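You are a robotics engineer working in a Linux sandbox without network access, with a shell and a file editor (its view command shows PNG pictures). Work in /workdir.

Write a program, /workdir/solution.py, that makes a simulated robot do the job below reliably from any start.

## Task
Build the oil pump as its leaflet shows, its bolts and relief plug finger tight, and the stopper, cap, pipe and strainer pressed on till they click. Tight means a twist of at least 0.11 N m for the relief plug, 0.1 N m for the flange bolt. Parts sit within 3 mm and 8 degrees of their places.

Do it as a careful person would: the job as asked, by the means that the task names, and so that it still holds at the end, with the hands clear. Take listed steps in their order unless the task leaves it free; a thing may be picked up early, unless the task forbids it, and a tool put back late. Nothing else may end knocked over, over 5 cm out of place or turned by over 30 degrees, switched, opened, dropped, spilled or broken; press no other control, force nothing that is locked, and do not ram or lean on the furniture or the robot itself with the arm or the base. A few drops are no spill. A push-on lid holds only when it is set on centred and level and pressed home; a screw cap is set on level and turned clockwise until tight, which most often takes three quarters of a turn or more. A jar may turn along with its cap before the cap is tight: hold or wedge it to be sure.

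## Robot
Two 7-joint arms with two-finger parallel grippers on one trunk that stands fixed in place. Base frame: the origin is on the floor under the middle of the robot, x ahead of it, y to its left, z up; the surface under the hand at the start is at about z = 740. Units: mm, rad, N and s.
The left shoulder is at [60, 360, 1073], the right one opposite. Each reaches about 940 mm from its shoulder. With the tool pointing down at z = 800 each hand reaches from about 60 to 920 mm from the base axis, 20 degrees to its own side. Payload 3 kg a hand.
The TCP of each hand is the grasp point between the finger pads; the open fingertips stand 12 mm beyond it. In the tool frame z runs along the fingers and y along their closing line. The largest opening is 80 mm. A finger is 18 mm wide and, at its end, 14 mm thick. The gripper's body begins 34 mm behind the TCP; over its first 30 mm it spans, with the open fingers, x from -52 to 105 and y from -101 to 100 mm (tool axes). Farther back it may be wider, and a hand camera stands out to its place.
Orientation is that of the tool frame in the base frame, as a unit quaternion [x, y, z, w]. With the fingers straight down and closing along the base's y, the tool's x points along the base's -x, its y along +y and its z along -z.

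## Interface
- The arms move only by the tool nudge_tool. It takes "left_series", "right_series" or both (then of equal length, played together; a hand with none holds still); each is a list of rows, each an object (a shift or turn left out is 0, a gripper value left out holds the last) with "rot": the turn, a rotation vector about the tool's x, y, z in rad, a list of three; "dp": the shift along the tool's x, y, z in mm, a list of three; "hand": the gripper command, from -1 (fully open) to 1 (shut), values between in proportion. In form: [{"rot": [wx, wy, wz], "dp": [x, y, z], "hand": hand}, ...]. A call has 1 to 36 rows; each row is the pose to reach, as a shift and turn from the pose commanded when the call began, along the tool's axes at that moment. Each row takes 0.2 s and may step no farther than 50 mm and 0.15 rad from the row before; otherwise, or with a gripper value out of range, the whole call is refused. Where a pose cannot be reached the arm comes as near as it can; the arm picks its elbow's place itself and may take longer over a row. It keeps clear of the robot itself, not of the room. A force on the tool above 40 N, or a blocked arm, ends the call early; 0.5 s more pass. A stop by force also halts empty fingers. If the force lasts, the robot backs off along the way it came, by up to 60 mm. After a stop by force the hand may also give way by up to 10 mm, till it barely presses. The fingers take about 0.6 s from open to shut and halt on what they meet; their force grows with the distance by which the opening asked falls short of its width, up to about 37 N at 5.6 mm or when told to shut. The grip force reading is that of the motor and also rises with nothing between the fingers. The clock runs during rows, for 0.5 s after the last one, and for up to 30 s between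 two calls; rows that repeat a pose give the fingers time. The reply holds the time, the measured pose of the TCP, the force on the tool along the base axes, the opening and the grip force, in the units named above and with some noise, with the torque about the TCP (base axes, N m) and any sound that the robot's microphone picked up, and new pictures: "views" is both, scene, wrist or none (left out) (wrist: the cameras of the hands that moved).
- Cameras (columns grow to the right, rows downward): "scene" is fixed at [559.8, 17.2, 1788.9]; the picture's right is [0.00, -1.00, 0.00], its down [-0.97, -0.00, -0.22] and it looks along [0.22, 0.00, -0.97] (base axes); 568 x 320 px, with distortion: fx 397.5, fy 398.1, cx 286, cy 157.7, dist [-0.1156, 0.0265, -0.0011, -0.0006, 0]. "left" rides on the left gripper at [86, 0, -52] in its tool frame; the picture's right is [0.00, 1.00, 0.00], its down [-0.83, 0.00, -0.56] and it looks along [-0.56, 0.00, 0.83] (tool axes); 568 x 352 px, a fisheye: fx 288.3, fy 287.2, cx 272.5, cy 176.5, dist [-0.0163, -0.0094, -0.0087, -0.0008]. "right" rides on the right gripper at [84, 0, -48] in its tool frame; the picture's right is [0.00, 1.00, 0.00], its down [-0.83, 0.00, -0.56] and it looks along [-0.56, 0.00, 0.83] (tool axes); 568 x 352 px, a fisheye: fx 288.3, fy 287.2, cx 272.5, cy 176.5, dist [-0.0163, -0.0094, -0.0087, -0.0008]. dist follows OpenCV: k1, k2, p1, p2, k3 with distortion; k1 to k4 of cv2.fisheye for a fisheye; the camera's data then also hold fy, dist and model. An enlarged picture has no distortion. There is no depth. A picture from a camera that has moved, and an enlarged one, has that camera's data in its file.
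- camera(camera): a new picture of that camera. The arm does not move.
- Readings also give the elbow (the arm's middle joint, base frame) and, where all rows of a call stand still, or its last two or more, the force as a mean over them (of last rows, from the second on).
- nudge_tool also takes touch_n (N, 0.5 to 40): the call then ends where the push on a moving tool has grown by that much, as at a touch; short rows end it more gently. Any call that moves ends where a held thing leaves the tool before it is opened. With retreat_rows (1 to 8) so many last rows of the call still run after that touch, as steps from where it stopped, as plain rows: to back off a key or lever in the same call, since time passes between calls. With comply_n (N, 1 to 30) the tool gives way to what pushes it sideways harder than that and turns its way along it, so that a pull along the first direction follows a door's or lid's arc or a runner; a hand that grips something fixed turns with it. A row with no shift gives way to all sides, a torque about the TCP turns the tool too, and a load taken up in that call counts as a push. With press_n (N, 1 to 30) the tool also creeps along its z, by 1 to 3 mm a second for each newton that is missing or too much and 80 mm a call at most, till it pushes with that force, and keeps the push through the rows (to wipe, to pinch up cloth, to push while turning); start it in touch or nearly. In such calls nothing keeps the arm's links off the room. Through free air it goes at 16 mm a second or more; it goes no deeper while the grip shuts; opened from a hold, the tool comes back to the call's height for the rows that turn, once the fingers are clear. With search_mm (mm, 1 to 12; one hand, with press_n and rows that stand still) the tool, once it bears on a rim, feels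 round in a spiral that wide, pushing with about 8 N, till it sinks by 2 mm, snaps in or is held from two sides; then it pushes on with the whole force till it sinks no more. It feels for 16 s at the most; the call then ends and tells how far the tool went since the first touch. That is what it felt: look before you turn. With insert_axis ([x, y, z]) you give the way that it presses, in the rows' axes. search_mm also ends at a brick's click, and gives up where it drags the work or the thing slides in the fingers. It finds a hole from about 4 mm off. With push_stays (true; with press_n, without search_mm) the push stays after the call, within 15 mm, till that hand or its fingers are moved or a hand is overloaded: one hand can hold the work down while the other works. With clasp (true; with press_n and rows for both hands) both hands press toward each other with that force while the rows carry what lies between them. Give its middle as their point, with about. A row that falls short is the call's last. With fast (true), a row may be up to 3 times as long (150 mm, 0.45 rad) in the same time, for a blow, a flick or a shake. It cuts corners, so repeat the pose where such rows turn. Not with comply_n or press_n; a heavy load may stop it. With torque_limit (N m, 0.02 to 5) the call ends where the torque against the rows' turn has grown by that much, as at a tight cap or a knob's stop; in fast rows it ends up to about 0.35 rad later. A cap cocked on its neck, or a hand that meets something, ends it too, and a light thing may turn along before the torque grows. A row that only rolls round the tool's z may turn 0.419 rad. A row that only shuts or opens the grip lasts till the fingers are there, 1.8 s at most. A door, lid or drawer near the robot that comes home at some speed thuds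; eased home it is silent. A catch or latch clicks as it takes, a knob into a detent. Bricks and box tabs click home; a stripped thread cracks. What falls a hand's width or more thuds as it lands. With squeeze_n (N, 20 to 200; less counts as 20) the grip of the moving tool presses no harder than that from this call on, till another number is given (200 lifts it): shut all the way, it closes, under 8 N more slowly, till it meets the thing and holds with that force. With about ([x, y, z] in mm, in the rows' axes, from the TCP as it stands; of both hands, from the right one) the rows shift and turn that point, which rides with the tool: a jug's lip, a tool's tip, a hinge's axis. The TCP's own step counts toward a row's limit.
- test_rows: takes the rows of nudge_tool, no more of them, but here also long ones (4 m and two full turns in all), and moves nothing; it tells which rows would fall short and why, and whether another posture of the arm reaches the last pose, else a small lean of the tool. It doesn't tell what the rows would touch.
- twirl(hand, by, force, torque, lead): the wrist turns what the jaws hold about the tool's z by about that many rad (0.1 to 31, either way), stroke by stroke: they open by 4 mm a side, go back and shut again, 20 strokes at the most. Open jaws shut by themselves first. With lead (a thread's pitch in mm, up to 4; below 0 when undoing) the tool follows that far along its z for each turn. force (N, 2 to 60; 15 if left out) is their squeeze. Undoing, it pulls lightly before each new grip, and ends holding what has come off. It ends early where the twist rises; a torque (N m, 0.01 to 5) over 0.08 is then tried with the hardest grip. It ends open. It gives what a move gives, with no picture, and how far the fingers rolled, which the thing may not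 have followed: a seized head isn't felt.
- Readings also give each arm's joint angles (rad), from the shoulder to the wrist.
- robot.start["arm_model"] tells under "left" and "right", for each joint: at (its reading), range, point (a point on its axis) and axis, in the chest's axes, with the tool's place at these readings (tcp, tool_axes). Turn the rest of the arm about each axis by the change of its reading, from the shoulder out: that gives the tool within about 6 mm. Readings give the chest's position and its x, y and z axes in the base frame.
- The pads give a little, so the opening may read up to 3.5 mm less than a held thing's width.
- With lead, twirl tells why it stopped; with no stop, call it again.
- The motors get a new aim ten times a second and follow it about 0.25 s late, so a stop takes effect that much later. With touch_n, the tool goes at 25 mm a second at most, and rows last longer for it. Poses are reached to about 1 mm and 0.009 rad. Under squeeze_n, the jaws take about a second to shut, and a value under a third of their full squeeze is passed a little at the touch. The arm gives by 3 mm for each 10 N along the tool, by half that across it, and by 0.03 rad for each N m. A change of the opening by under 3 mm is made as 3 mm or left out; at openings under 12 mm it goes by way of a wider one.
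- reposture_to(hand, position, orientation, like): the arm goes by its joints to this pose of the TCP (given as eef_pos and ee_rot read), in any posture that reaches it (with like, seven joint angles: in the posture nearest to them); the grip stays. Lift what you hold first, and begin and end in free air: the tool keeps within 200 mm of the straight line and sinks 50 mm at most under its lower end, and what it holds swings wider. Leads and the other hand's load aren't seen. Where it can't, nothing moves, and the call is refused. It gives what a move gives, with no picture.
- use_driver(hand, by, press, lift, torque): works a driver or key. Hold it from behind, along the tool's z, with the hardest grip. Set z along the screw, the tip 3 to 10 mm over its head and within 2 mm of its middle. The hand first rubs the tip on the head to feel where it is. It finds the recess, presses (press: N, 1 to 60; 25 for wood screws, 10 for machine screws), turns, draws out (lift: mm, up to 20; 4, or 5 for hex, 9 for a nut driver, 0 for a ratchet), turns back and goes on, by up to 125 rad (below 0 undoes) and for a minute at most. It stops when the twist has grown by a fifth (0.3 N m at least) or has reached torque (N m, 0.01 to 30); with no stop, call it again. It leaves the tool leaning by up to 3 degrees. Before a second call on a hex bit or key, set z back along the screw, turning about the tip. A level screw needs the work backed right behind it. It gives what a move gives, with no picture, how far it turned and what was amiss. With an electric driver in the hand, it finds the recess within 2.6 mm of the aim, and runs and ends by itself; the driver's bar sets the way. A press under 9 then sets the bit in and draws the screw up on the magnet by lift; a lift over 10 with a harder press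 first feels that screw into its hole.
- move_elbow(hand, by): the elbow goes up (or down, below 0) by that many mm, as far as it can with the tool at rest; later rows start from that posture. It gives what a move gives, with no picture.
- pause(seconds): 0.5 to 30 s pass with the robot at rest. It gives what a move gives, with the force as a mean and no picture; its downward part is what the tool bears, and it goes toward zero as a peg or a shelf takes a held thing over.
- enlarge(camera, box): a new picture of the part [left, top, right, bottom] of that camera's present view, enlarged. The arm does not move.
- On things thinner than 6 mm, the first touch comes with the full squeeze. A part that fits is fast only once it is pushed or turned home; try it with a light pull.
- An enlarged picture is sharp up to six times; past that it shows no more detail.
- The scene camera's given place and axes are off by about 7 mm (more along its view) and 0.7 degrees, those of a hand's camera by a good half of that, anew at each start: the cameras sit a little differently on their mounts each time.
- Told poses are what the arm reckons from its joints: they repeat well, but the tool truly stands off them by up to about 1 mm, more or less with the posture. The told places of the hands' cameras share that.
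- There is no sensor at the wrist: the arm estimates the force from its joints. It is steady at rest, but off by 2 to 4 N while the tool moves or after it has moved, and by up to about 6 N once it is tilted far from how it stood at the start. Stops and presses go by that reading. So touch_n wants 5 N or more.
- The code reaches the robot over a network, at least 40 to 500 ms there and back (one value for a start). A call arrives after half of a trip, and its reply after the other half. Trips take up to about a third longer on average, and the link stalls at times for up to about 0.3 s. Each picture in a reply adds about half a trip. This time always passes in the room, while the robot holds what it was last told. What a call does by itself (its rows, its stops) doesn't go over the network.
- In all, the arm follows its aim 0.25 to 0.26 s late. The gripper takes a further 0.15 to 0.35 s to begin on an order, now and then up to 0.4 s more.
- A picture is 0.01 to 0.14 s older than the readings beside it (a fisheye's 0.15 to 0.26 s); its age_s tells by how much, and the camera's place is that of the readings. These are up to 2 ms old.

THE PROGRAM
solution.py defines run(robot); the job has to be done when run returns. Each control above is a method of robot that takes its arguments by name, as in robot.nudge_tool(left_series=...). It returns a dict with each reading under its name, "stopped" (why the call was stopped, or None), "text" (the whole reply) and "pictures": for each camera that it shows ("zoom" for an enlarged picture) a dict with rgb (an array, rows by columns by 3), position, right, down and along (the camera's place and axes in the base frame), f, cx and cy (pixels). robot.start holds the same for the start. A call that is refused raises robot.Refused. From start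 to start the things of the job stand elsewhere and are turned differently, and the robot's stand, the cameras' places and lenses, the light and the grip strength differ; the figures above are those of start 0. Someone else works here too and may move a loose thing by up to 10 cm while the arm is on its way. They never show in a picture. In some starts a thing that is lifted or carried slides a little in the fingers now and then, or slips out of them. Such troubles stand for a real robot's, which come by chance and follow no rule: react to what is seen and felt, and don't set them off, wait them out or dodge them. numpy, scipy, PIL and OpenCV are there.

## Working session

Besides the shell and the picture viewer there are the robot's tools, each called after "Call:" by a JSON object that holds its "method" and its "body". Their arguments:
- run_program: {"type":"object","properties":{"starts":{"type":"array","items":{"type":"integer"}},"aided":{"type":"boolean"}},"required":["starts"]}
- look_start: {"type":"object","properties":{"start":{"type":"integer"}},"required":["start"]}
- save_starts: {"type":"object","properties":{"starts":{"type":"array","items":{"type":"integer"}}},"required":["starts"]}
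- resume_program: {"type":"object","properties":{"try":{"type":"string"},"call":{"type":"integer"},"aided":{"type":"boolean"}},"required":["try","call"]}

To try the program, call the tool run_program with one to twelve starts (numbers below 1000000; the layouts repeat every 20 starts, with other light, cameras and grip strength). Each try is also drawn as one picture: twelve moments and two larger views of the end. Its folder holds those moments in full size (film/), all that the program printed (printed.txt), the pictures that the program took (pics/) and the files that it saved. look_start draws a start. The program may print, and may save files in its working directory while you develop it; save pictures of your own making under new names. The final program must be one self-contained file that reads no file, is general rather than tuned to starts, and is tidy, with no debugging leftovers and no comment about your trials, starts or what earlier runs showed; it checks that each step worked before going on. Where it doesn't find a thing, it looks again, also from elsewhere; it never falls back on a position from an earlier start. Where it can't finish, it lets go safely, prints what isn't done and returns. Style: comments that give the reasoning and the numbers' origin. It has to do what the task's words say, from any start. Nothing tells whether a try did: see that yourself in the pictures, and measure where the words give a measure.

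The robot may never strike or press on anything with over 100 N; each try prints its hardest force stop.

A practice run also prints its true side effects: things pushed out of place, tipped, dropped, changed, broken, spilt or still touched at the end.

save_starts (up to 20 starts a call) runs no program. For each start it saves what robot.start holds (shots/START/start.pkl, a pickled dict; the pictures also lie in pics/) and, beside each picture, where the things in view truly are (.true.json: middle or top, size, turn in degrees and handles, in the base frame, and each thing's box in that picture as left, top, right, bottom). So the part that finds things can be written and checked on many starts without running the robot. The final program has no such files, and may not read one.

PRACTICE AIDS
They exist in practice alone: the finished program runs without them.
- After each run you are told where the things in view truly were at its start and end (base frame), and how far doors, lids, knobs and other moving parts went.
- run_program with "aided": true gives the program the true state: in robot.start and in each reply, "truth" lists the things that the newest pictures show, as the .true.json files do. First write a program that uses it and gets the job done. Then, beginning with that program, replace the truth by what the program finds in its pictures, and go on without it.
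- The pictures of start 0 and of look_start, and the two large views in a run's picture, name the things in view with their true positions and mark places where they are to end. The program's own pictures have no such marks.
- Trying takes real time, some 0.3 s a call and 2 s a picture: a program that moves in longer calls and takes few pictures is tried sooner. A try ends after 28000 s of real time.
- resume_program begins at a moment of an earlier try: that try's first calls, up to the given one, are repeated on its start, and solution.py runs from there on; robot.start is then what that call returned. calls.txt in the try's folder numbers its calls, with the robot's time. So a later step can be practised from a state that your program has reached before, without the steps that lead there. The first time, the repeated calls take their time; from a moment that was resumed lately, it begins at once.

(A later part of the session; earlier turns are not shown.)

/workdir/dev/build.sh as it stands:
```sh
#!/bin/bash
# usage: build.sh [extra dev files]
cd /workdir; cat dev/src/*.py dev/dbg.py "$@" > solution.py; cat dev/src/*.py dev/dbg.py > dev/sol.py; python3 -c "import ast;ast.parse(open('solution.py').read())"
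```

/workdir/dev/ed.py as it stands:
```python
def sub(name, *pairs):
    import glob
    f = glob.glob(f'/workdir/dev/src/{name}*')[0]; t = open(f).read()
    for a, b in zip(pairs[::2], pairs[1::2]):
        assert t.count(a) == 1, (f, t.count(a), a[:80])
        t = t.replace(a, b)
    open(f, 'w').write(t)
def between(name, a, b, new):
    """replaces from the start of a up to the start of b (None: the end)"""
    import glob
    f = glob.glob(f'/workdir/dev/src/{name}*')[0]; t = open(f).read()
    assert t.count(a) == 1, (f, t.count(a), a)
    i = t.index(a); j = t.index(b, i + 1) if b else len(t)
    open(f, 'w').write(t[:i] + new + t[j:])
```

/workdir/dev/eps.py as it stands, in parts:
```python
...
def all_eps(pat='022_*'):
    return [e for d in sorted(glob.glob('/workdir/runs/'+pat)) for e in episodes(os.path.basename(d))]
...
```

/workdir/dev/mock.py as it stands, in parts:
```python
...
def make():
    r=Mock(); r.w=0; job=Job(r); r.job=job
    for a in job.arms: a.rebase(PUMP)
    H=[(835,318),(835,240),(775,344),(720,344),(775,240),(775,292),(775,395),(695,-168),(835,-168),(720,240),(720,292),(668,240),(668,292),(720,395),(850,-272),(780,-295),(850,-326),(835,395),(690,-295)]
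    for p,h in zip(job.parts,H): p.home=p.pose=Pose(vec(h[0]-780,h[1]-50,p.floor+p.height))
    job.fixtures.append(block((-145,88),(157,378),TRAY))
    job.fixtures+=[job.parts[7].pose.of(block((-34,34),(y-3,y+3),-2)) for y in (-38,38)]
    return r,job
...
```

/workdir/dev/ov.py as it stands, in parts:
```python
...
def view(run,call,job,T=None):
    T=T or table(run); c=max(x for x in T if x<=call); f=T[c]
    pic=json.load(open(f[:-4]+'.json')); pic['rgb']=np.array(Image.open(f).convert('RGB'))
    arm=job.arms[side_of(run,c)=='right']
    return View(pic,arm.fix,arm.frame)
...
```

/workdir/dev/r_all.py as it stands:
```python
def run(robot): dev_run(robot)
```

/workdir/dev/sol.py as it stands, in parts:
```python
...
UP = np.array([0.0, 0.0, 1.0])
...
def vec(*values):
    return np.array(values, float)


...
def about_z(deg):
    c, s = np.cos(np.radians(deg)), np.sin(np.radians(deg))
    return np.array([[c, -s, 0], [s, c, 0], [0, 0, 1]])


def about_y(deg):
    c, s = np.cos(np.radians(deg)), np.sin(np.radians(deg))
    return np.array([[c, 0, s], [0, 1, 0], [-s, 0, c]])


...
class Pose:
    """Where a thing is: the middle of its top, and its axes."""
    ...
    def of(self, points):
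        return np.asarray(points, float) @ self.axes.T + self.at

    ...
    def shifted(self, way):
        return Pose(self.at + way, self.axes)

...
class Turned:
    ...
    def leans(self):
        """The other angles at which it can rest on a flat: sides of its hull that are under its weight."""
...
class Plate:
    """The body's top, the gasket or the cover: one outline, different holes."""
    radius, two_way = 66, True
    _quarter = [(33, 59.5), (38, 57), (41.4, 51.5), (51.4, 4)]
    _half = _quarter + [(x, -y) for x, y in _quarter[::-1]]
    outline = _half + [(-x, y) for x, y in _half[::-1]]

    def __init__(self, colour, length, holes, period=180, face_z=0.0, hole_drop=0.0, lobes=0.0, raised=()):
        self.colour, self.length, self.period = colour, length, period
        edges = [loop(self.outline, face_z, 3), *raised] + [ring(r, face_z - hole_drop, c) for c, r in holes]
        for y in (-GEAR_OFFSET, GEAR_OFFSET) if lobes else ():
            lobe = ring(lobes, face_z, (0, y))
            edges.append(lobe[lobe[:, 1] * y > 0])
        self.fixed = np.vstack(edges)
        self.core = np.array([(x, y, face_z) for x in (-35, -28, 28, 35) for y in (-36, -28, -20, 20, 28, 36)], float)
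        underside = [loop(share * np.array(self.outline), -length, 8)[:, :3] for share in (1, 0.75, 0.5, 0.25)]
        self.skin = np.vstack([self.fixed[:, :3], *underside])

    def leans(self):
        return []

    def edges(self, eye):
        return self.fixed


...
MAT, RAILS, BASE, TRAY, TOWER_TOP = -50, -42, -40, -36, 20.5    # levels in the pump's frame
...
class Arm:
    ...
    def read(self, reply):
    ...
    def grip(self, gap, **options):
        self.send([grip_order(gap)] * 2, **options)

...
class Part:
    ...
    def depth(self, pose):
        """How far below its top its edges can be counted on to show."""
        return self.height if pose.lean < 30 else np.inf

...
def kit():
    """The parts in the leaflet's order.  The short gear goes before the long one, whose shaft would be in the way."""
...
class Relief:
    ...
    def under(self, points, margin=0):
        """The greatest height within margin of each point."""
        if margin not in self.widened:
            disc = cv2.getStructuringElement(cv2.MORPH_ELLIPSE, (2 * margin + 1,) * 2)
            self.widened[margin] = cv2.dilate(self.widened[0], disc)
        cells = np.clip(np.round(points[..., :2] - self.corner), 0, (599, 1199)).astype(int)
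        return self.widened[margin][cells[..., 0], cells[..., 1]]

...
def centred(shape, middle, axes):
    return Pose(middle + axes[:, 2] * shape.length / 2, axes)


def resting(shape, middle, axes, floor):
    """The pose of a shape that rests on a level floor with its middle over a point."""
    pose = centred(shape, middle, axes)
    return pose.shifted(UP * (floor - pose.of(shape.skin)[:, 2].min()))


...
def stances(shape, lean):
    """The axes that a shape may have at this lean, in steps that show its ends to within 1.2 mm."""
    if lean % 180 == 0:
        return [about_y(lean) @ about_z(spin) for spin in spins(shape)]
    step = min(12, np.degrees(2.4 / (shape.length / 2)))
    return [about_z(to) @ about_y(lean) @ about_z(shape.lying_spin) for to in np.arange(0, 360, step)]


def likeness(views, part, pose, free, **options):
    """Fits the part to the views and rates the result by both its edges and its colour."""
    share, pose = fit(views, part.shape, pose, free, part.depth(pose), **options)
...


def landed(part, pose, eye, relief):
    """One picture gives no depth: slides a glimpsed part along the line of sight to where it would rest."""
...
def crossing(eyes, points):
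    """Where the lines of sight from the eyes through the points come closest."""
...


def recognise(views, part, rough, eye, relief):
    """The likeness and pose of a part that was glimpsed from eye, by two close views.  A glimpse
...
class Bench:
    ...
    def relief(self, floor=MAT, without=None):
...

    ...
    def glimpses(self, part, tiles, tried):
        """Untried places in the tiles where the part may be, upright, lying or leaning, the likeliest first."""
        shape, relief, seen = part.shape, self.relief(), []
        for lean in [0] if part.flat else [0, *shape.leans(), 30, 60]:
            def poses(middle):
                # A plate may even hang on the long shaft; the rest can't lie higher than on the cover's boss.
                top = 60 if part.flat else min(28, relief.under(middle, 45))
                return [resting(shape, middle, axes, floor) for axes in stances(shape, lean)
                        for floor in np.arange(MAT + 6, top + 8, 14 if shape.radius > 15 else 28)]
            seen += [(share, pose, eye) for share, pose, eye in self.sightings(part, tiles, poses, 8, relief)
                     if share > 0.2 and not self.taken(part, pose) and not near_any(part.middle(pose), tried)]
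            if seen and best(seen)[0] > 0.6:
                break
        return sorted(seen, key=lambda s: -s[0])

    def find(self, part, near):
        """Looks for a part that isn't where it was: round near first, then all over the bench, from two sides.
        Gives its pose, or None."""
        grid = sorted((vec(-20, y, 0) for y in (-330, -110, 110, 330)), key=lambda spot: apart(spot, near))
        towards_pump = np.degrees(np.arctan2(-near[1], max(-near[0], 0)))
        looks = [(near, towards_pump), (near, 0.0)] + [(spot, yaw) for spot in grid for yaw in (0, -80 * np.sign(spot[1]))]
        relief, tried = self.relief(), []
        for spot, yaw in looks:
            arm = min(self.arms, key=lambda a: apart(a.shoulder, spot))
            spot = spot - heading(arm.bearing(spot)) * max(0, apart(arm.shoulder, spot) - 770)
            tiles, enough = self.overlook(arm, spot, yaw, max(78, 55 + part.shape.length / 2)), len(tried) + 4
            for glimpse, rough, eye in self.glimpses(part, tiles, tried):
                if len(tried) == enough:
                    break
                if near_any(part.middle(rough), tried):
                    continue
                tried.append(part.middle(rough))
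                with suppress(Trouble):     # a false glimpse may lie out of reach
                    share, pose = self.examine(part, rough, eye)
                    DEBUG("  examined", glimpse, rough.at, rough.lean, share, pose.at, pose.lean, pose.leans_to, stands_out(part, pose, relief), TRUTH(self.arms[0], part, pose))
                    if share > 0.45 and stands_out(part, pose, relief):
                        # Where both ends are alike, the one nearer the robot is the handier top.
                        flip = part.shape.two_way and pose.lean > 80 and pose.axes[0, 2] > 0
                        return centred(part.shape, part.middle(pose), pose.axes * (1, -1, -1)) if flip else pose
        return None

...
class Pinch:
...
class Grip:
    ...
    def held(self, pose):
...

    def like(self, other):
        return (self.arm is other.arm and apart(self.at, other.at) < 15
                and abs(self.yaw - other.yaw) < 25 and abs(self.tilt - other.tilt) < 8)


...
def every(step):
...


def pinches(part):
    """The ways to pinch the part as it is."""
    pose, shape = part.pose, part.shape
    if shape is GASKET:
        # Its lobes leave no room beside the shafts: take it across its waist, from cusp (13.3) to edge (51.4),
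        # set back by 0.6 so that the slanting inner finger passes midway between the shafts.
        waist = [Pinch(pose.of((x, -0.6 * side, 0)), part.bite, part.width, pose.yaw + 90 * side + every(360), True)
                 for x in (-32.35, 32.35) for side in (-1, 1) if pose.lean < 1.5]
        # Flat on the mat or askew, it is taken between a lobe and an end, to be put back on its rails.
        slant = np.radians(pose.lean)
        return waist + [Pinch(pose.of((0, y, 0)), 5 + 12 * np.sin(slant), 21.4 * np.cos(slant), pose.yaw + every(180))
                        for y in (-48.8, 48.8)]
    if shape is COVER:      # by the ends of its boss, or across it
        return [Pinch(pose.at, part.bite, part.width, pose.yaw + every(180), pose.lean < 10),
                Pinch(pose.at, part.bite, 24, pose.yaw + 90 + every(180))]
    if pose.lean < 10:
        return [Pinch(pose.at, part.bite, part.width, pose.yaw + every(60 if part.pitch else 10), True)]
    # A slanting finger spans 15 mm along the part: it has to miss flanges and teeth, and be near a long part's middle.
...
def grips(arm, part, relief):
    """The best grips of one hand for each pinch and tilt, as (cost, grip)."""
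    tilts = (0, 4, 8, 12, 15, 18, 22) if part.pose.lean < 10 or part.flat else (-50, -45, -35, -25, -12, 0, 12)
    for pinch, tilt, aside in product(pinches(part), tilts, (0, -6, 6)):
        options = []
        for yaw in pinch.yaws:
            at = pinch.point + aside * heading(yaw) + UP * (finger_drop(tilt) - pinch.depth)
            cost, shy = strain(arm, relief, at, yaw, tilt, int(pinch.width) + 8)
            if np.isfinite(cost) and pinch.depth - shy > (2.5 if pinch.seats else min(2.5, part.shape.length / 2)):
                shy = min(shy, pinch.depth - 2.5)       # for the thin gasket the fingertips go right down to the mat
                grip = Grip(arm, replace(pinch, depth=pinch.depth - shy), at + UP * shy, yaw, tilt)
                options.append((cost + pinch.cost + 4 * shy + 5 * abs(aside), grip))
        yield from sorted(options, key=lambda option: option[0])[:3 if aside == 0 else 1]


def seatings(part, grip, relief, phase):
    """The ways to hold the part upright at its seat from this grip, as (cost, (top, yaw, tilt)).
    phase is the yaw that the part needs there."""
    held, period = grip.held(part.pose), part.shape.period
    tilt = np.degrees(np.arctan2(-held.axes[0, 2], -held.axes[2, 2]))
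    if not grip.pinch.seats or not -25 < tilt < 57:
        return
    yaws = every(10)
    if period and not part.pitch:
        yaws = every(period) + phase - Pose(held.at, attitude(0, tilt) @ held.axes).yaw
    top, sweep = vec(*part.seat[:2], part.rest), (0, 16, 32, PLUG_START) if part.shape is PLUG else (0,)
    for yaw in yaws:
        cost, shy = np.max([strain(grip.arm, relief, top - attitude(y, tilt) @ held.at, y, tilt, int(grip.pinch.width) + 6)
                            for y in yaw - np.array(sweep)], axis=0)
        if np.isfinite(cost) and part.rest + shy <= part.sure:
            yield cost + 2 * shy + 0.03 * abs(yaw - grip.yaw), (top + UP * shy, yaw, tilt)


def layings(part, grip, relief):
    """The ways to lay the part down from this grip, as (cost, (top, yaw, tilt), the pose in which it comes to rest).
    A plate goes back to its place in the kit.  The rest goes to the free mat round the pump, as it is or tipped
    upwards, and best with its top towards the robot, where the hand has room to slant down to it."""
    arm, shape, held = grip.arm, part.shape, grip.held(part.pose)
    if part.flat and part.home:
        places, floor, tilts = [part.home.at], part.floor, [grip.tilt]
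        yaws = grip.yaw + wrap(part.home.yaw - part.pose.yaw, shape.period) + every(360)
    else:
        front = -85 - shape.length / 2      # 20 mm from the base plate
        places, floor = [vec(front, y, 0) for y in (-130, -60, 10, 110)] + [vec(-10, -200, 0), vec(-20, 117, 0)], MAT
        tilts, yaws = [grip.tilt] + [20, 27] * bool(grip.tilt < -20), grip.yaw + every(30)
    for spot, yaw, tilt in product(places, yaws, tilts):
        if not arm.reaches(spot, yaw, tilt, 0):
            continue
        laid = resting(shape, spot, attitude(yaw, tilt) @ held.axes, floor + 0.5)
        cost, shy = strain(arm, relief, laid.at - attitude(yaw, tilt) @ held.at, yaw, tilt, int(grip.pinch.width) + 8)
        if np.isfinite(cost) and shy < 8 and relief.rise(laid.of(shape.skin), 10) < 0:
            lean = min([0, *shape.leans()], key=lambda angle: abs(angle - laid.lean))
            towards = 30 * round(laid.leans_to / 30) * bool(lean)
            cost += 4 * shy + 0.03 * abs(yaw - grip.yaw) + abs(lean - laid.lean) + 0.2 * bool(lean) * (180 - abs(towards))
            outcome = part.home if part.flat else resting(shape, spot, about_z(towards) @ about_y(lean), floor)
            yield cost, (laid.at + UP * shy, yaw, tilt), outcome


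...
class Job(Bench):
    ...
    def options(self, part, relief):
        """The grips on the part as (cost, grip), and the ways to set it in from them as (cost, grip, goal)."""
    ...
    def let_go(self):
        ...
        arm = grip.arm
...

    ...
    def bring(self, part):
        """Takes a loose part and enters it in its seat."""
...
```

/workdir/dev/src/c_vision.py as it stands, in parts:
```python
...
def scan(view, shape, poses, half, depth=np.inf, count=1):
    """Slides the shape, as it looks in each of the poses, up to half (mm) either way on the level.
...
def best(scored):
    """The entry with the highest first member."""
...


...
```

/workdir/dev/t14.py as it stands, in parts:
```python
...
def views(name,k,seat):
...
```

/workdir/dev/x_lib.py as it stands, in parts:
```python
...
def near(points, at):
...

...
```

View /workdir/m0.png

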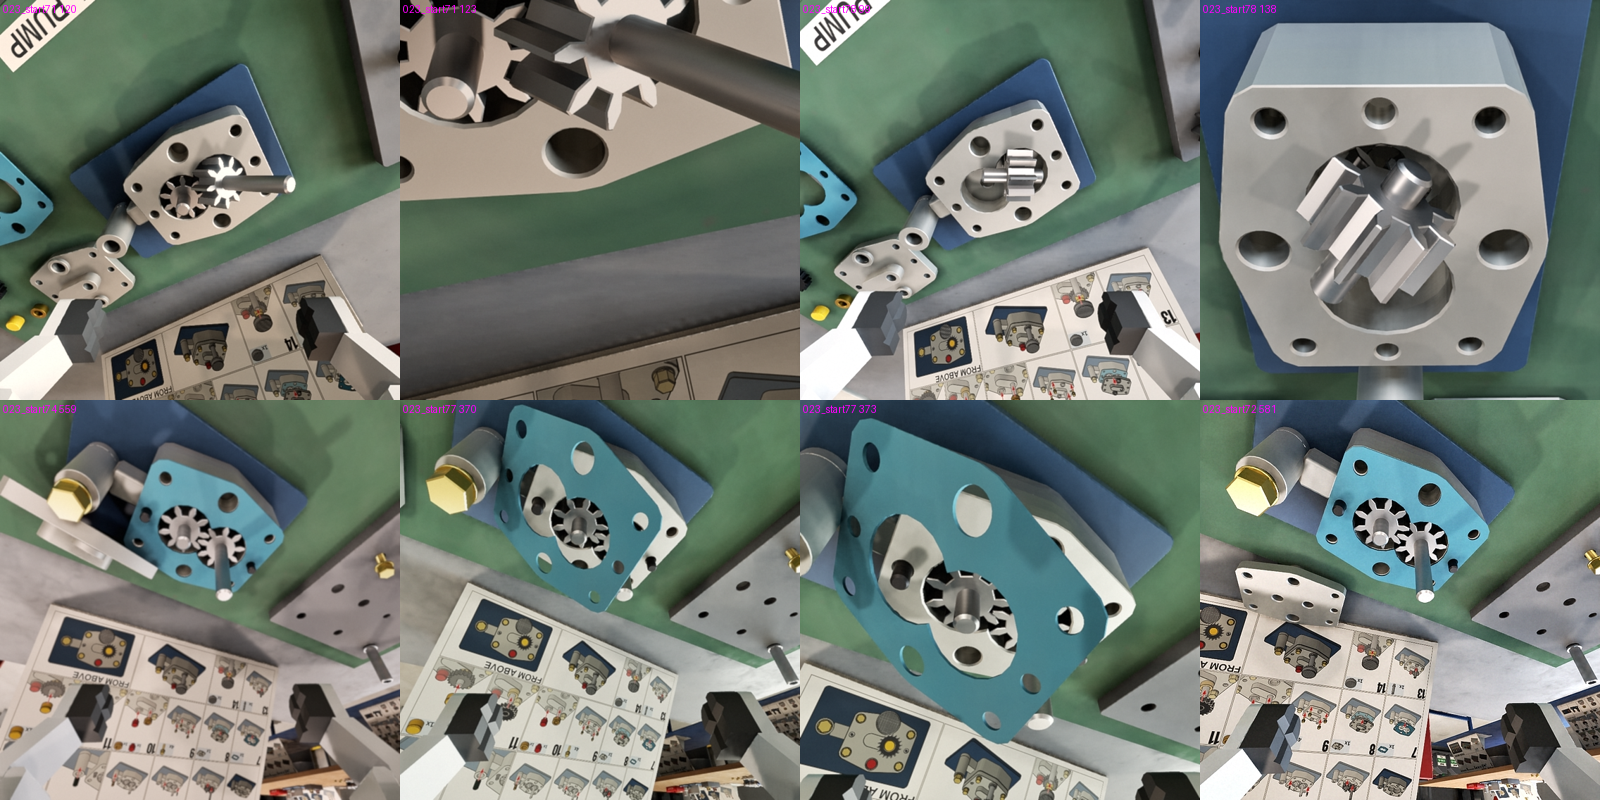

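```bash
cd /workdir
cat dev/t23.py; python3 - <<'EOF'
import sys; sys.path.insert(0,'/workdir/dev')
from eps import *
for i,e in enumerate(all_eps('023_*')):
    if e['k'] in (0,1,7,8): print(i,e['run'],kit()[e['k']].name,e['truth'].round(0),e['tilt'],e['looks'],[(c[0],c[1].round().tolist()) for c in e['close']][:6])
EOF
```

```text
# recognise on the close views
from eps import *
E=all_eps(sys.argv[1]) if '_' in sys.argv[1] else all_eps()
for i in [int(a) for a in sys.argv[1:] if '_' not in a]:
    e=E[i]; job,part=setup(e); T=table(e['run']); relief=job.relief(); out=[]; far=0
    for zs,at,lean,old in e['close']:
        vs=[view(e['run'],c,job,T) for c in zs]
        mid=crossing([v.camera.at for v in vs],[v.camera.of(((v.rgb.shape[1]/2-v.picture['cx'])/v.picture['f'],(v.rgb.shape[0]/2-v.picture['cy'])/v.picture['f'],1)) for v in vs])
        d=np.linalg.norm(mid-e['truth'])
        if d>25:
            far+=1
            if far>3: continue
        elif sum(o[0]<=25 for o in out)>=4: continue
        eye=view(e['run'],max(c for c in e['looks'] if c<zs[0]),job,T).camera.at; mid=mid+4*unit(eye-mid)
        to=np.degrees(np.arctan2(*(at-mid)[1::-1]))
        t=time.time(); s,p=recognise(vs,part,centred(part.shape,mid,about_z(to)@about_y(lean)),eye,relief)
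        out.append((round(d),old,round(float(s),2),round(float(np.linalg.norm(part.middle(p)-e['truth'])),1),round(p.lean),bool(stands_out(part,p,relief)),f'{time.time()-t:.0f}s'))
    print(i,part.name,e['tilt'],*out,flush=True)
0 023_start70 short gear [ 19.  97. -26.] 35.0 [102] [([114, 117], [19.0, 111.0, -6.0])]
9 023_start71 long gear [ 1. 33. 22.] 43.0 [126, 164, 200, 233, 271, 303, 343, 379, 417, 441] [([138, 141], [96.0, -11.0, 47.0]), ([144, 147], [15.0, 8.0, 33.0]), ([150, 153], [-15.0, 8.0, 33.0]), ([156, 161], [48.0, -40.0, 10.0]), ([176, 179], [5.0, 22.0, 33.0]), ([182, 185], [1.0, 3.0, 33.0])]
15 023_start72 gasket [ -72. -184.  -40.] 8.0 [497] [([509, 512], [-72.0, -185.0, -40.0])]
16 023_start72 gasket [ -86. -219.  -40.] 0.0 [531] [([543, 546], [-86.0, -220.0, -40.0])]
17 023_start72 cover [168. -60. -47.] 176.0 [590, 608, 622, 637, 657, 669, 683, 695] [([602, 605], [-29.0, 62.0, 88.0]), ([649, 652], [79.0, -134.0, 53.0]), ([707, 710], [74.0, -178.0, 46.0])]
26 023_start74 long gear [ 49.  76. -31.] 95.0 [123] [([135, 138], [58.0, 32.0, -34.0])]
27 023_start74 long gear [-134.  110.  -34.] 104.0 [162] [([174, 177], [-111.0, 67.0, -3.0]), ([180, 183], [-174.0, 102.0, -49.0])]
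31 023_start74 cover [ 55. -92.  -2.] 51.0 [562, 574, 596, 608, 630, 642, 662, 674, 688, 700] [([588, 591], [53.0, 9.0, -10.0]), ([622, 625], [-35.0, -13.0, 28.0]), ([654, 657], [-50.0, 49.0, 80.0]), ([712, 715], [-47.0, 192.0, 82.0])]
32 023_start75 short gear [ 39. 123. -31.] 127.0 [102] [([114, 117], [24.0, 135.0, -50.0])]
33 023_start75 short gear [-20. 116. -31.] 127.0 [140] [([152, 155], [-39.0, 119.0, -50.0])]
34 023_start75 short gear [-115.  110.  -29.] 90.0 [179] [([191, 194], [-251.0, 213.0, -38.0]), ([197, 200], [-144.0, 42.0, -21.0]), ([203, 206], [-3.0, 178.0, -30.0]), ([209, 212], [-135.0, 100.0, -38.0])]
35 023_start75 long gear [ 55. 190.   0.] 0.0 [248] [([260, 263], [54.0, 193.0, 52.0])]
38 023_start75 gasket [ -72. -185.  -41.] 8.0 [548] [([560, 563], [-73.0, -186.0, -39.0])]
39 023_start75 gasket [ -85. -218.  -41.] 0.0 [583] [([595, 598], [-86.0, -220.0, -39.0])]
52 023_start76 cover [ 1. -1. 64.] 9.0 [643] [([655, 658], [2.0, -3.0, 76.0])]
55 023_start77 long gear [ 53. 190.  -1.] 0.0 [122] [([134, 137], [54.0, 194.0, 52.0])]
56 023_start77 gasket [-10. -36.  21.] 38.0 [379, 399, 416, 431, 451] [([391, 396], [-12.0, -37.0, 35.0]), ([443, 446], [-71.0, -67.0, 39.0]), ([465, 468], [61.0, -33.0, -32.0])]
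57 023_start78 short gear [-4. 11.  5.] 82.0 [105, 141, 172, 202, 248, 285, 305, 342, 380, 417] [([117, 122], [12.0, -94.0, 38.0]), ([127, 130], [60.0, -149.0, -4.0]), ([135, 138], [4.0, 51.0, 42.0]), ([164, 167], [-8.0, -166.0, -46.0]), ([184, 187], [32.0, -11.0, 42.0]), ([193, 196], [95.0, 285.0, 6.0])]
64 023_start80 short gear [  1. -18.   8.] 40.0 [105] [([117, 120], [16.0, 45.0, 42.0]), ([123, 126], [13.0, -20.0, 42.0])]
66 023_start80 gasket [ -85. -218.  -40.] 0.0 [404] [([416, 419], [-85.0, -219.0, -39.0])]
```

```bash
cd /workdir && cat > /tmp/e6.py <<'EOF'
import sys; sys.path.insert(0,'/workdir/dev')
from ed import *
between('g_','def recognise(','    # Edges tell the lean','''def recognise(views, part, rough, eye, relief):
    """The likeness and pose of a part that was glimpsed from eye, by two close views.  A glimpse
    often has the place right and the attitude wrong, so every way to lie or lean is tried again."""
    shape, middle = part.shape, part.middle(rough)
    # It may stand in a hole, and so lie deeper than it seemed.
    guesses = [rough.shifted(dz * (eye - middle) / (eye - middle)[2]) for dz in range(-21, 13, 3)]
    for lean in (15, 30, 45) if part.flat else (0, *shape.leans(), *range(15, 90, 15 if shape.length > 40 else 30)):
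        poses = [centred(shape, middle, axes) for axes in stances(shape, lean)]
        if part.flat:       # a plate that tips over keeps its heading
            poses = [centred(shape, middle, p.axes @ about_z(rough.yaw - p.leans_to)) for p in poses]
        elif lean % 180 and shape.period:
            poses = [Pose(p.at, p.axes @ about_z(k * shape.period / 4)) for p in poses for k in range(4)]
        way = landed(part, poses[0], eye, relief).at - poses[0].at
        for _, pose in scan(views[0], shape, [p.shifted(way) for p in poses], 28, part.depth(poses[0]), 3):
            _, other = scan(views[1], shape, [pose], 28, part.depth(pose))[0]
            point = crossing([view.camera.at for view in views], [part.middle(pose), part.middle(other)])
            guesses += [pose, centred(shape, point, pose.axes)]
    reaches = (8, 6, 4)[:3 * part.flat] + (3, 2, 1.2, 0.7, 0.4)
    share, pose = best(likeness(views, part, guess, range(6), reaches=reaches) for guess in guesses)
''')
EOF
python3 /tmp/e6.py; dev/build.sh dev/r_all.py; cd dev; (timeout 560 python3 t23.py '023_*' 9 56 27 > /tmp/a.txt 2>&1 & timeout 560 python3 t23.py '023_*' 57 64 34 15 > /tmp/b.txt 2>&1; wait; cat /tmp/a.txt /tmp/b.txt)
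```

```text
9 long gear 43.0 (66, 0.23, 0.26, 84.0, 70, True, '37s') (22, 0.28, 0.75, 0.5, 43, True, '36s') (26, 0.32, 0.72, 0.5, 43, True, '40s') (80, 0.16, 0.23, 89.5, 51, True, '34s') (10, 0.26, 0.58, 0.6, 43, True, '34s') (17, 0.25, 0.61, 0.5, 43, True, '34s')
Traceback (most recent call last):
  File "/workdir/dev/t23.py", line 16, in <module>
    t=time.time(); s,p=recognise(vs,part,centred(part.shape,mid,about_z(to)@about_y(lean)),eye,relief)
                       ~~~~~~~~~^^^^^^^^^^^^^^^^^^^^^^^^^^^^^^^^^^^^^^^^^^^^^^^^^^^^^^^^^^^^^^^^^^^^^^
  File "/workdir/dev/sol.py", line 907, in recognise
    poses = [centred(shape, middle, axes) for axes in stances(shape, lean)]
                                                      ~~~~~~~^^^^^^^^^^^^^
  File "/workdir/dev/sol.py", line 863, in stances
    return [about_z(to) @ about_y(lean) @ about_z(shape.lying_spin) for to in np.arange(0, 360, step)]
                                                  ^^^^^^^^^^^^^^^^
AttributeError: 'Plate' object has no attribute 'lying_spin'
57 short gear 82.0 (96, 0.3, 0.35, 123.4, 90, True, '22s') (167, 0.12, 0.15, 190.6, 84, True, '18s') (30, 0.3, 0.36, 1.7, 86, True, '16s') (23, 0.34, 0.74, 0.7, 82, True, '16s')
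64 short gear 40.0 (52, 0.24, 0.25, 60.3, 49, True, '17s') (9, 0.53, 0.33, 51.3, 47, True, '17s')
34 short gear 90.0 (150, 0.16, 0.3, 194.1, 56, True, '15s') (88, 0.2, 0.26, 99.2, 54, True, '16s') (123, 0.29, 0.29, 114.4, 102, True, '16s') (11, 0.69, 0.7, 1.1, 90, True, '15s')
Traceback (most recent call last):
  File "/workdir/dev/t23.py", line 16, in <module>
    t=time.time(); s,p=recognise(vs,part,centred(part.shape,mid,about_z(to)@about_y(lean)),eye,relief)
                       ~~~~~~~~~^^^^^^^^^^^^^^^^^^^^^^^^^^^^^^^^^^^^^^^^^^^^^^^^^^^^^^^^^^^^^^^^^^^^^^
  File "/workdir/dev/sol.py", line 907, in recognise
    poses = [centred(shape, middle, axes) for axes in stances(shape, lean)]
                                                      ~~~~~~~^^^^^^^^^^^^^
  File "/workdir/dev/sol.py", line 863, in stances
    return [about_z(to) @ about_y(lean) @ about_z(shape.lying_spin) for to in np.arange(0, 360, step)]
                                                  ^^^^^^^^^^^^^^^^
AttributeError: 'Plate' object has no attribute 'lying_spin'
```

```bash
cd /workdir && python3 - <<'EOF'
import sys; sys.path.insert(0,'/workdir/dev')
from ed import *
sub('b_','    radius, two_way = 66, True\n','    radius, two_way, lying_spin = 66, True, 0\n')
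EOF
dev/build.sh dev/r_all.py; cd dev; (timeout 560 python3 t23.py '023_*' 56 27 15 52 > /tmp/a.txt 2>&1 & timeout 560 python3 t23.py 27 > /tmp/b.txt 2>&1; wait; cat /tmp/a.txt /tmp/b.txt); grep -A8 "INJECT short" ../runs/023_start80/out.txt | cut -c1-200; cd ..; python3 dev/pics.py 023_start80 2 1 123 126
```

```text
Traceback (most recent call last):
  File "/workdir/dev/t23.py", line 16, in <module>
    t=time.time(); s,p=recognise(vs,part,centred(part.shape,mid,about_z(to)@about_y(lean)),eye,relief)
                       ~~~~~~~~~^^^^^^^^^^^^^^^^^^^^^^^^^^^^^^^^^^^^^^^^^^^^^^^^^^^^^^^^^^^^^^^^^^^^^^
  File "/workdir/dev/sol.py", line 913, in recognise
    for _, pose in scan(views[0], shape, [p.shifted(way) for p in poses], 28, part.depth(poses[0]), 3):
                   ~~~~^^^^^^^^^^^^^^^^^^^^^^^^^^^^^^^^^^^^^^^^^^^^^^^^^^^^^^^^^^^^^^^^^^^^^^^^^^^^^^^
  File "/workdir/dev/sol.py", line 405, in scan
    np.add.at(stencil, cells(flat(core)), vec(0, 0, 0.5 / len(core)))
                                                    ~~~~^~~~~~~~~~~
ZeroDivisionError: float division by zero
Traceback (most recent call last):
  File "/workdir/dev/t23.py", line 16, in <module>
    t=time.time(); s,p=recognise(vs,part,centred(part.shape,mid,about_z(to)@about_y(lean)),eye,relief)
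                       ~~~~~~~~~^^^^^^^^^^^^^^^^^^^^^^^^^^^^^^^^^^^^^^^^^^^^^^^^^^^^^^^^^^^^^^^^^^^^^^
  File "/workdir/dev/sol.py", line 913, in recognise
    for _, pose in scan(views[0], shape, [p.shifted(way) for p in poses], 28, part.depth(poses[0]), 3):
                   ~~~~^^^^^^^^^^^^^^^^^^^^^^^^^^^^^^^^^^^^^^^^^^^^^^^^^^^^^^^^^^^^^^^^^^^^^^^^^^^^^^^
  File "/workdir/dev/sol.py", line 405, in scan
    np.add.at(stencil, cells(flat(core)), vec(0, 0, 0.5 / len(core)))
                                                    ~~~~^~~~~~~~~~~
ZeroDivisionError: float division by zero
[94 308s] INJECT short gear 18 20 [ -0.8 -17.8  55.1]
[96 311s] LOST the short gear slipped out of the fingers [ -0.9 -17.9  84. ]
[99 316s]   pump 0.89 [0.1 0.  0. ] 0.01
[102 324s]   gauge short gear 0.25 0.23 27.23 12.97 0.0 T[0.8 0.2 6.5] 40 -84.0
[120 555s]   examined 0.34 [15.8 44.7 41.8] 43.6 0.24 [13.4 79.8  2.7] 87.96 89.79 True T[-12.5 -71.8   6.1] 40 -84.0
[126 583s]   examined 0.31 [ 13.1 -20.   41.8] 27.05 0.53 [15.4 -9.1 28.1] 37.57 30.22 True T[-1.  -0.7  0.3] 40 -84.0
[126 584s] short gear plan 0 left 30.22 12 [0.  0.  4.6] 9.0 12 True [  0. -18.  20.] -8.87 49.57
[129 594s]   glance 0.61 [-0.8 -0.5  0. ]
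[132 598s]   glance 0.59 [0.  0.4 0. ]
```

View /workdir/m0.png

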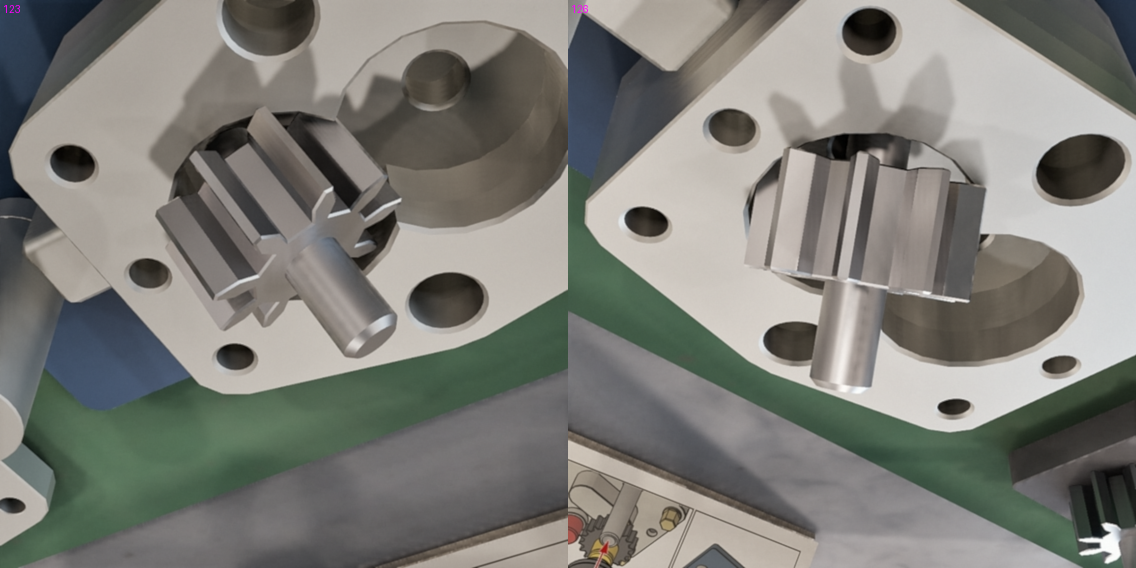

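```bash
cd /workdir && python3 - <<'EOF'
import sys; sys.path.insert(0,'/workdir/dev')
from ed import *
sub('c_','vec(0, 0, 0.5 / len(core)))','vec(0, 0, 0.5 / max(len(core), 1)))')
between('g_','def recognise(','    reaches = (8, 6, 4)','''def recognise(views, part, rough, eye, relief):
    """The likeness and pose of a part that was glimpsed from eye, by two close views.  A glimpse
    often has the place right and the attitude wrong, so every way to lie or lean is tried again."""
    shape, middle = part.shape, part.middle(rough)
    rise = (eye - middle) / (eye - middle)[2]       # it may stand in a hole, and so lie deeper than it seemed
    guesses = [rough.shifted(dz * rise) for dz in range(-21, 13, 3)]
    for lean in (15, 30, 45) if part.flat else (0, *shape.leans(), *range(15, 90, 15 if shape.length > 40 else 30)):
        poses = [centred(shape, middle, axes) for axes in stances(shape, lean)]
        if part.flat:       # a plate that tips over keeps its heading
            poses = [centred(shape, middle, p.axes @ about_z(rough.yaw - p.leans_to)) for p in poses]
        elif lean % 180 and shape.period:
            poses = [Pose(p.at, p.axes @ about_z(k * shape.period / 4)) for p in poses for k in range(4)]
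        way = landed(part, poses[0], eye, relief).at - poses[0].at
        poses = [p.shifted(way + dz * rise) for p in poses for dz in (0, -shape.radius / 2)]
        for _, pose in scan(views[0], shape, poses, 28, part.depth(poses[0]), 3):
            _, other = scan(views[1], shape, [pose], 28, part.depth(pose))[0]
            point = crossing([view.camera.at for view in views], [part.middle(pose), part.middle(other)])
            guesses += [pose, centred(shape, point, pose.axes)]
''')
EOF
dev/build.sh dev/r_all.py; cd dev; (timeout 570 python3 t23.py '023_*' 56 15 52 64 > /tmp/a.txt 2>&1 & (timeout 570 python3 t23.py 27;  timeout 400 python3 t23.py '023_*' 57) > /tmp/b.txt 2>&1; wait; cat /tmp/a.txt /tmp/b.txt)
```

```text
56 gasket 38.0 (13, 0.1, 0.12, 25.4, 49, True, '5s') (69, 0.07, 0.09, 65.4, 14, True, '6s') (72, 0.05, 0.09, 65.1, 2, True, '5s')
15 gasket 8.0 (7, 0.96, 0.13, 14.2, 13, True, '5s')
52 cover 9.0 (13, 0.79, 0.12, 3.4, 15, True, '6s')
64 short gear 40.0 (52, 0.24, 0.25, 60.3, 49, True, '30s') (9, 0.53, 0.67, 1.3, 40, True, '27s')
27 cover 51.0 (123, 0.06, 0.14, 128.9, 42, True, '6s') (118, 0.11, 0.14, 159.8, 47, True, '6s') (140, 0.1, 0.11, 187.0, 10, True, '6s')
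57 short gear 82.0 (96, 0.3, 0.31, 161.5, 90, True, '29s') (167, 0.12, 0.31, 184.7, 89, True, '27s') (30, 0.3, 0.36, 1.7, 86, True, '28s') (23, 0.34, 0.73, 0.6, 82, True, '30s')
```

```bash
cd /workdir/dev && python3 - <<'EOF'
t=open('t23.py').read()
t=t.replace("t=time.time(); s,p=recognise(vs,part,centred(part.shape,mid,about_z(to)@about_y(lean)),eye,relief)",
"t=time.time(); s,p=recognise(vs,part,Pose(at) if part.flat else centred(part.shape,mid,about_z(to)@about_y(lean)),eye,relief)")
open('t23.py','w').write(t)
EOF
python3 t23.py '023_*' 56 15 52; cd ..; python3 dev/pics.py 023_start77 2 1 391 396
```

```text
56 gasket 38.0 (13, 0.1, 0.68, 1.4, 38, True, '6s') (69, 0.07, 0.1, 53.6, 31, True, '5s') (72, 0.05, 0.44, 1.1, 38, True, '5s')
15 gasket 8.0 (7, 0.96, 0.96, 0.8, 7, True, '5s')
52 cover 9.0 (13, 0.79, 0.79, 0.2, 9, True, '5s')
```

View /workdir/m0.png

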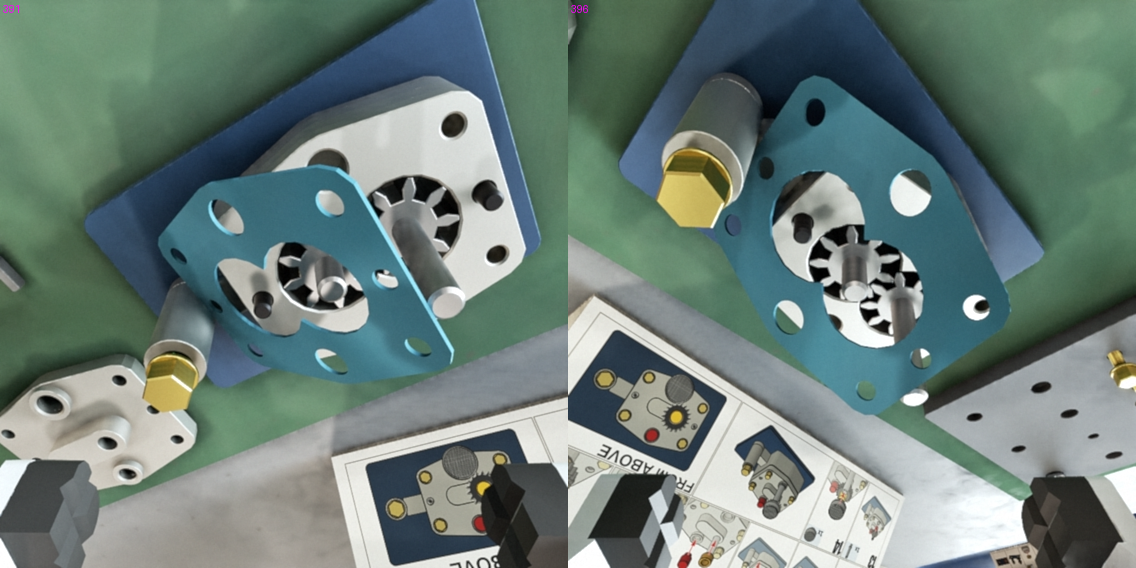

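```bash
cd /workdir && cat > /tmp/e7.py <<'EOF'
import sys; sys.path.insert(0,'/workdir/dev')
from ed import *
sub('g_','''        for _, pose in scan(views[0], shape, poses, 28, part.depth(poses[0]), 3):
            _, other = scan(views[1], shape, [pose], 28, part.depth(pose))[0]''',
'''        for _, pose in scan(views[0], shape, poses, window, part.depth(poses[0]), 3):
            _, other = scan(views[1], shape, [pose], window, part.depth(pose))[0]''',
'''    shape, middle = part.shape, part.middle(rough)
    rise =''','''    shape, middle, window = part.shape, part.middle(rough), 55 if part.flat else 28
    rise =''',
'''        relief, tried = self.relief(), []
        for spot, yaw in looks:''','''        relief, tried = self.relief(), []
        # What has fallen onto the pump is hard to make out from afar, so the spot under near gets a close look, too.
        fallen = 0.45, centred(part.shape, vec(*near[:2], relief.under(near) + 10), np.eye(3)), near + 200 * UP
        for spot, yaw in looks:''',
'''            for glimpse, rough, eye in self.glimpses(part, tiles, tried):''',
'''            for glimpse, rough, eye in sorted([fallen, *self.glimpses(part, tiles, tried)], key=lambda g: -g[0]):''',
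'''        """Untried places in the tiles where the part may be, upright, lying or leaning, the likeliest first."""''',
'''        """Untried places in the tiles where the part may be, upright, lying or leaning."""''',
'''        return sorted(seen, key=lambda s: -s[0])''','''        return seen''')
sub('h_','''    def like(self, other):''','''    def righting_tilt(self, pose):
        """The tilt at which the hand holds a part upright that it has taken in this pose."""
        axes = self.held(pose).axes
        return np.degrees(np.arctan2(-axes[0, 2], -axes[2, 2]))

    def like(self, other):''',
'''    held, period = grip.held(part.pose), part.shape.period
    tilt = np.degrees(np.arctan2(-held.axes[0, 2], -held.axes[2, 2]))
''','''    held, tilt, period = grip.held(part.pose), grip.righting_tilt(part.pose), part.shape.period
''',
'''        places, floor, tilts = [part.home.at], part.floor, [grip.tilt]''','''        places, floor, tilts = [part.home.at], part.floor, [grip.tilt, grip.righting_tilt(part.pose)]''',
'''        waist = [Pinch(pose.of((x, -0.6 * side, 0)), part.bite, part.width, pose.yaw + 90 * side + every(360), True)
                 for x in (-32.35, 32.35) for side in (-1, 1) if pose.lean < 1.5]
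        # Flat on the mat or askew, it is taken between a lobe and an end, to be put back on its rails.
''','''        level = pose.lean < 1.5
        waist = [Pinch(pose.of((x, -0.6 * side, 0)), part.bite, part.width, pose.yaw + 90 * side + every(360),
                       seats=level, cost=0 if level else 30) for x in (-32.35, 32.35) for side in (-1, 1)]
        # Flat on the mat or askew, it may be taken between a lobe and an end, to be put back on its rails.
''',
'''if part.pose.lean < 10 or part.flat else (-50''','''if part.pose.lean < 10 else (-50''',
'''                options.append((cost + pinch.cost + 4 * shy + 5 * abs(aside), grip))''',
'''                askew = part.flat * max(0, 158 - grip.held(part.pose).lean)       # the fingers off square with a plate
                options.append((cost + pinch.cost + 4 * (shy + askew) + 5 * abs(aside), grip))''')
EOF
python3 /tmp/e7.py; dev/build.sh dev/r_all.py; cat > dev/t24.py <<'EOF'
"""given poses through planner + mock"""
import sys,time; sys.path.insert(0,'/workdir/dev')
from mock import *
log=[]
sol.DEBUG=lambda *a:log.append(a) if len(a)>1 and isinstance(a[1],str) and a[1]=='plan' else None
def tilted(lean,to,yaw): return about_z(to)@about_y(lean)@about_z(yaw-to)
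cases=[(7,(-10,-36,21),38,-97,8),(7,(-72,-184,-40),8,-90,0),(7,(-40,-10,10),25,180,10),(7,(-20,-120,-10),35,-90,0),(7,(-100,-100,-49),0,0,20),
 (8,(15,-135,-5),51,-90,0),(8,(55,-92,-2),51,-20,-18),(8,(-70,0,-5),35,180,5),(8,(1,-1,64),9,0,0),(8,(10,-40,35),22,-80,0),(8,(45,-181,-32),5,-90,0),
 (1,(1,33,22),43,90,0),(1,(1,33,22),43,0,0),(0,(-4,11,5),82,-122,0),(0,(-4,11,5),82,10,0)]
for k,mid,lean,to,yaw in cases:
    r,job=make(); part=job.parts[k]; sh=part.shape
    for p in job.parts[:k]: p.pose=Pose(vec(*p.seat)); p.entered=True
    part.pose=centred(sh,vec(*mid),tilted(lean,to,yaw)); out=f'{part.name:10} {mid} lean {lean} to {to}:'
    for attempt in range(4):
        log.clear()
        try:
            where=[]
            def lg(): where.append(Job.let_go(job)); return where[-1]
            job.let_go=lg
            job.bring(part); a=log[0]; out+=f' SEATED({a[3][0]} {a[4]:.0f}/{a[5]} d{a[7]:.1f} w{a[8]:.0f} -> {a[-2]:.0f}/{a[-1]:.0f})'; break
        except Trouble as e:
            if 'laid' not in str(e): out+=' FAIL '+str(e); break
            a=log[0]; w=where[-1]; out+=f' relay({a[3][0]} {a[4]:.0f}/{a[5]} d{a[7]:.1f} w{a[8]:.0f} -> {a[-2]:.0f}/{a[-1]:.0f} lean {w.lean:.0f} drop {w.of(sh.skin)[:,2].min()-MAT:.0f})'
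            lean=min([0,*[l for l in sh.leans() if l<170]],key=lambda l:abs(l-w.lean))
            part.pose=part.home if part.flat else resting(sh,part.middle(w),about_z(w.leans_to)@about_y(lean),MAT); r.w=0
    print(out,[h[1:3] for h in r.hits][:3] or '',flush=True)
EOF
python3 dev/t24.py
```

```text
gasket     (-10, -36, 21) lean 38 to -97: relay(r 95/12 d5.0 w38 -> 90/-25 lean 7 drop 8) SEATED(r 90/12 d5.0 w38 -> 90/12) 
gasket     (-72, -184, -40) lean 8 to -90: relay(r 0/0 d6.7 w21 -> 0/0 lean 8 drop 8) SEATED(r 90/12 d5.0 w38 -> 90/12) 
gasket     (-40, -10, 10) lean 25 to 180: relay(r 11/12 d10.1 w19 -> 0/-13 lean 5 drop 9) SEATED(r 90/12 d5.0 w38 -> 90/12) 
gasket     (-20, -120, -10) lean 35 to -90: relay(r 90/12 d5.0 w38 -> 90/-23 lean 0 drop 9) SEATED(r 90/12 d5.0 w38 -> 90/12) 
gasket     (-100, -100, -49) lean 0 to 0: relay(r 20/0 d2.5 w21 -> 0/0 lean 0 drop 8) SEATED(r 90/12 d5.0 w38 -> 90/12) [('hand', 0.5), ('hand', 0.5), ('hand', 0.5)]
cover      (15, -135, -5) lean 51 to -90: relay(r 90/12 d11.0 w24 -> 90/12 lean 51 drop 0) SEATED(r 0/15 d11.0 w60 -> 0/15) 
cover      (55, -92, -2) lean 51 to -20: relay(r 163/-25 d3.0 w60 -> 180/-25 lean 51 drop 0) SEATED(r 0/15 d11.0 w60 -> 0/15) 
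cover      (-70, 0, -5) lean 35 to 180: relay(r 186/-50 d11.0 w60 -> 180/-15 lean 3 drop 1) SEATED(r 0/15 d11.0 w60 -> 0/15) 
cover      (1, -1, 64) lean 9 to 0: SEATED(l 0/4 d11.0 w60 -> 0/13) 
cover      (10, -40, 35) lean 22 to -80: relay(r 1/12 d11.0 w60 -> -0/12 lean 22 drop 0) SEATED(r 0/15 d11.0 w60 -> 0/15) 
cover      (45, -181, -32) lean 5 to -90: SEATED(r 0/12 d11.0 w60 -> 0/12) 
long gear  (1, 33, 22) lean 43 to 90: relay(l -90/0 d9.0 w12 -> 0/0 lean 43 drop 1) SEATED(l 0/12 d9.0 w12 -> -140/-20) 
long gear  (1, 33, 22) lean 43 to 0: SEATED(l 0/0 d9.0 w12 -> -40/43) 
short gear (-4, 11, 5) lean 82 to -122: SEATED(l -122/-45 d7.2 w12 -> -42/37) 
short gear (-4, 11, 5) lean 82 to 10: relay(l -170/-12 d7.2 w12 -> 10/-12 lean 82 drop 1) SEATED(r 190/-50 d7.3 w12 -> 40/40) 
```

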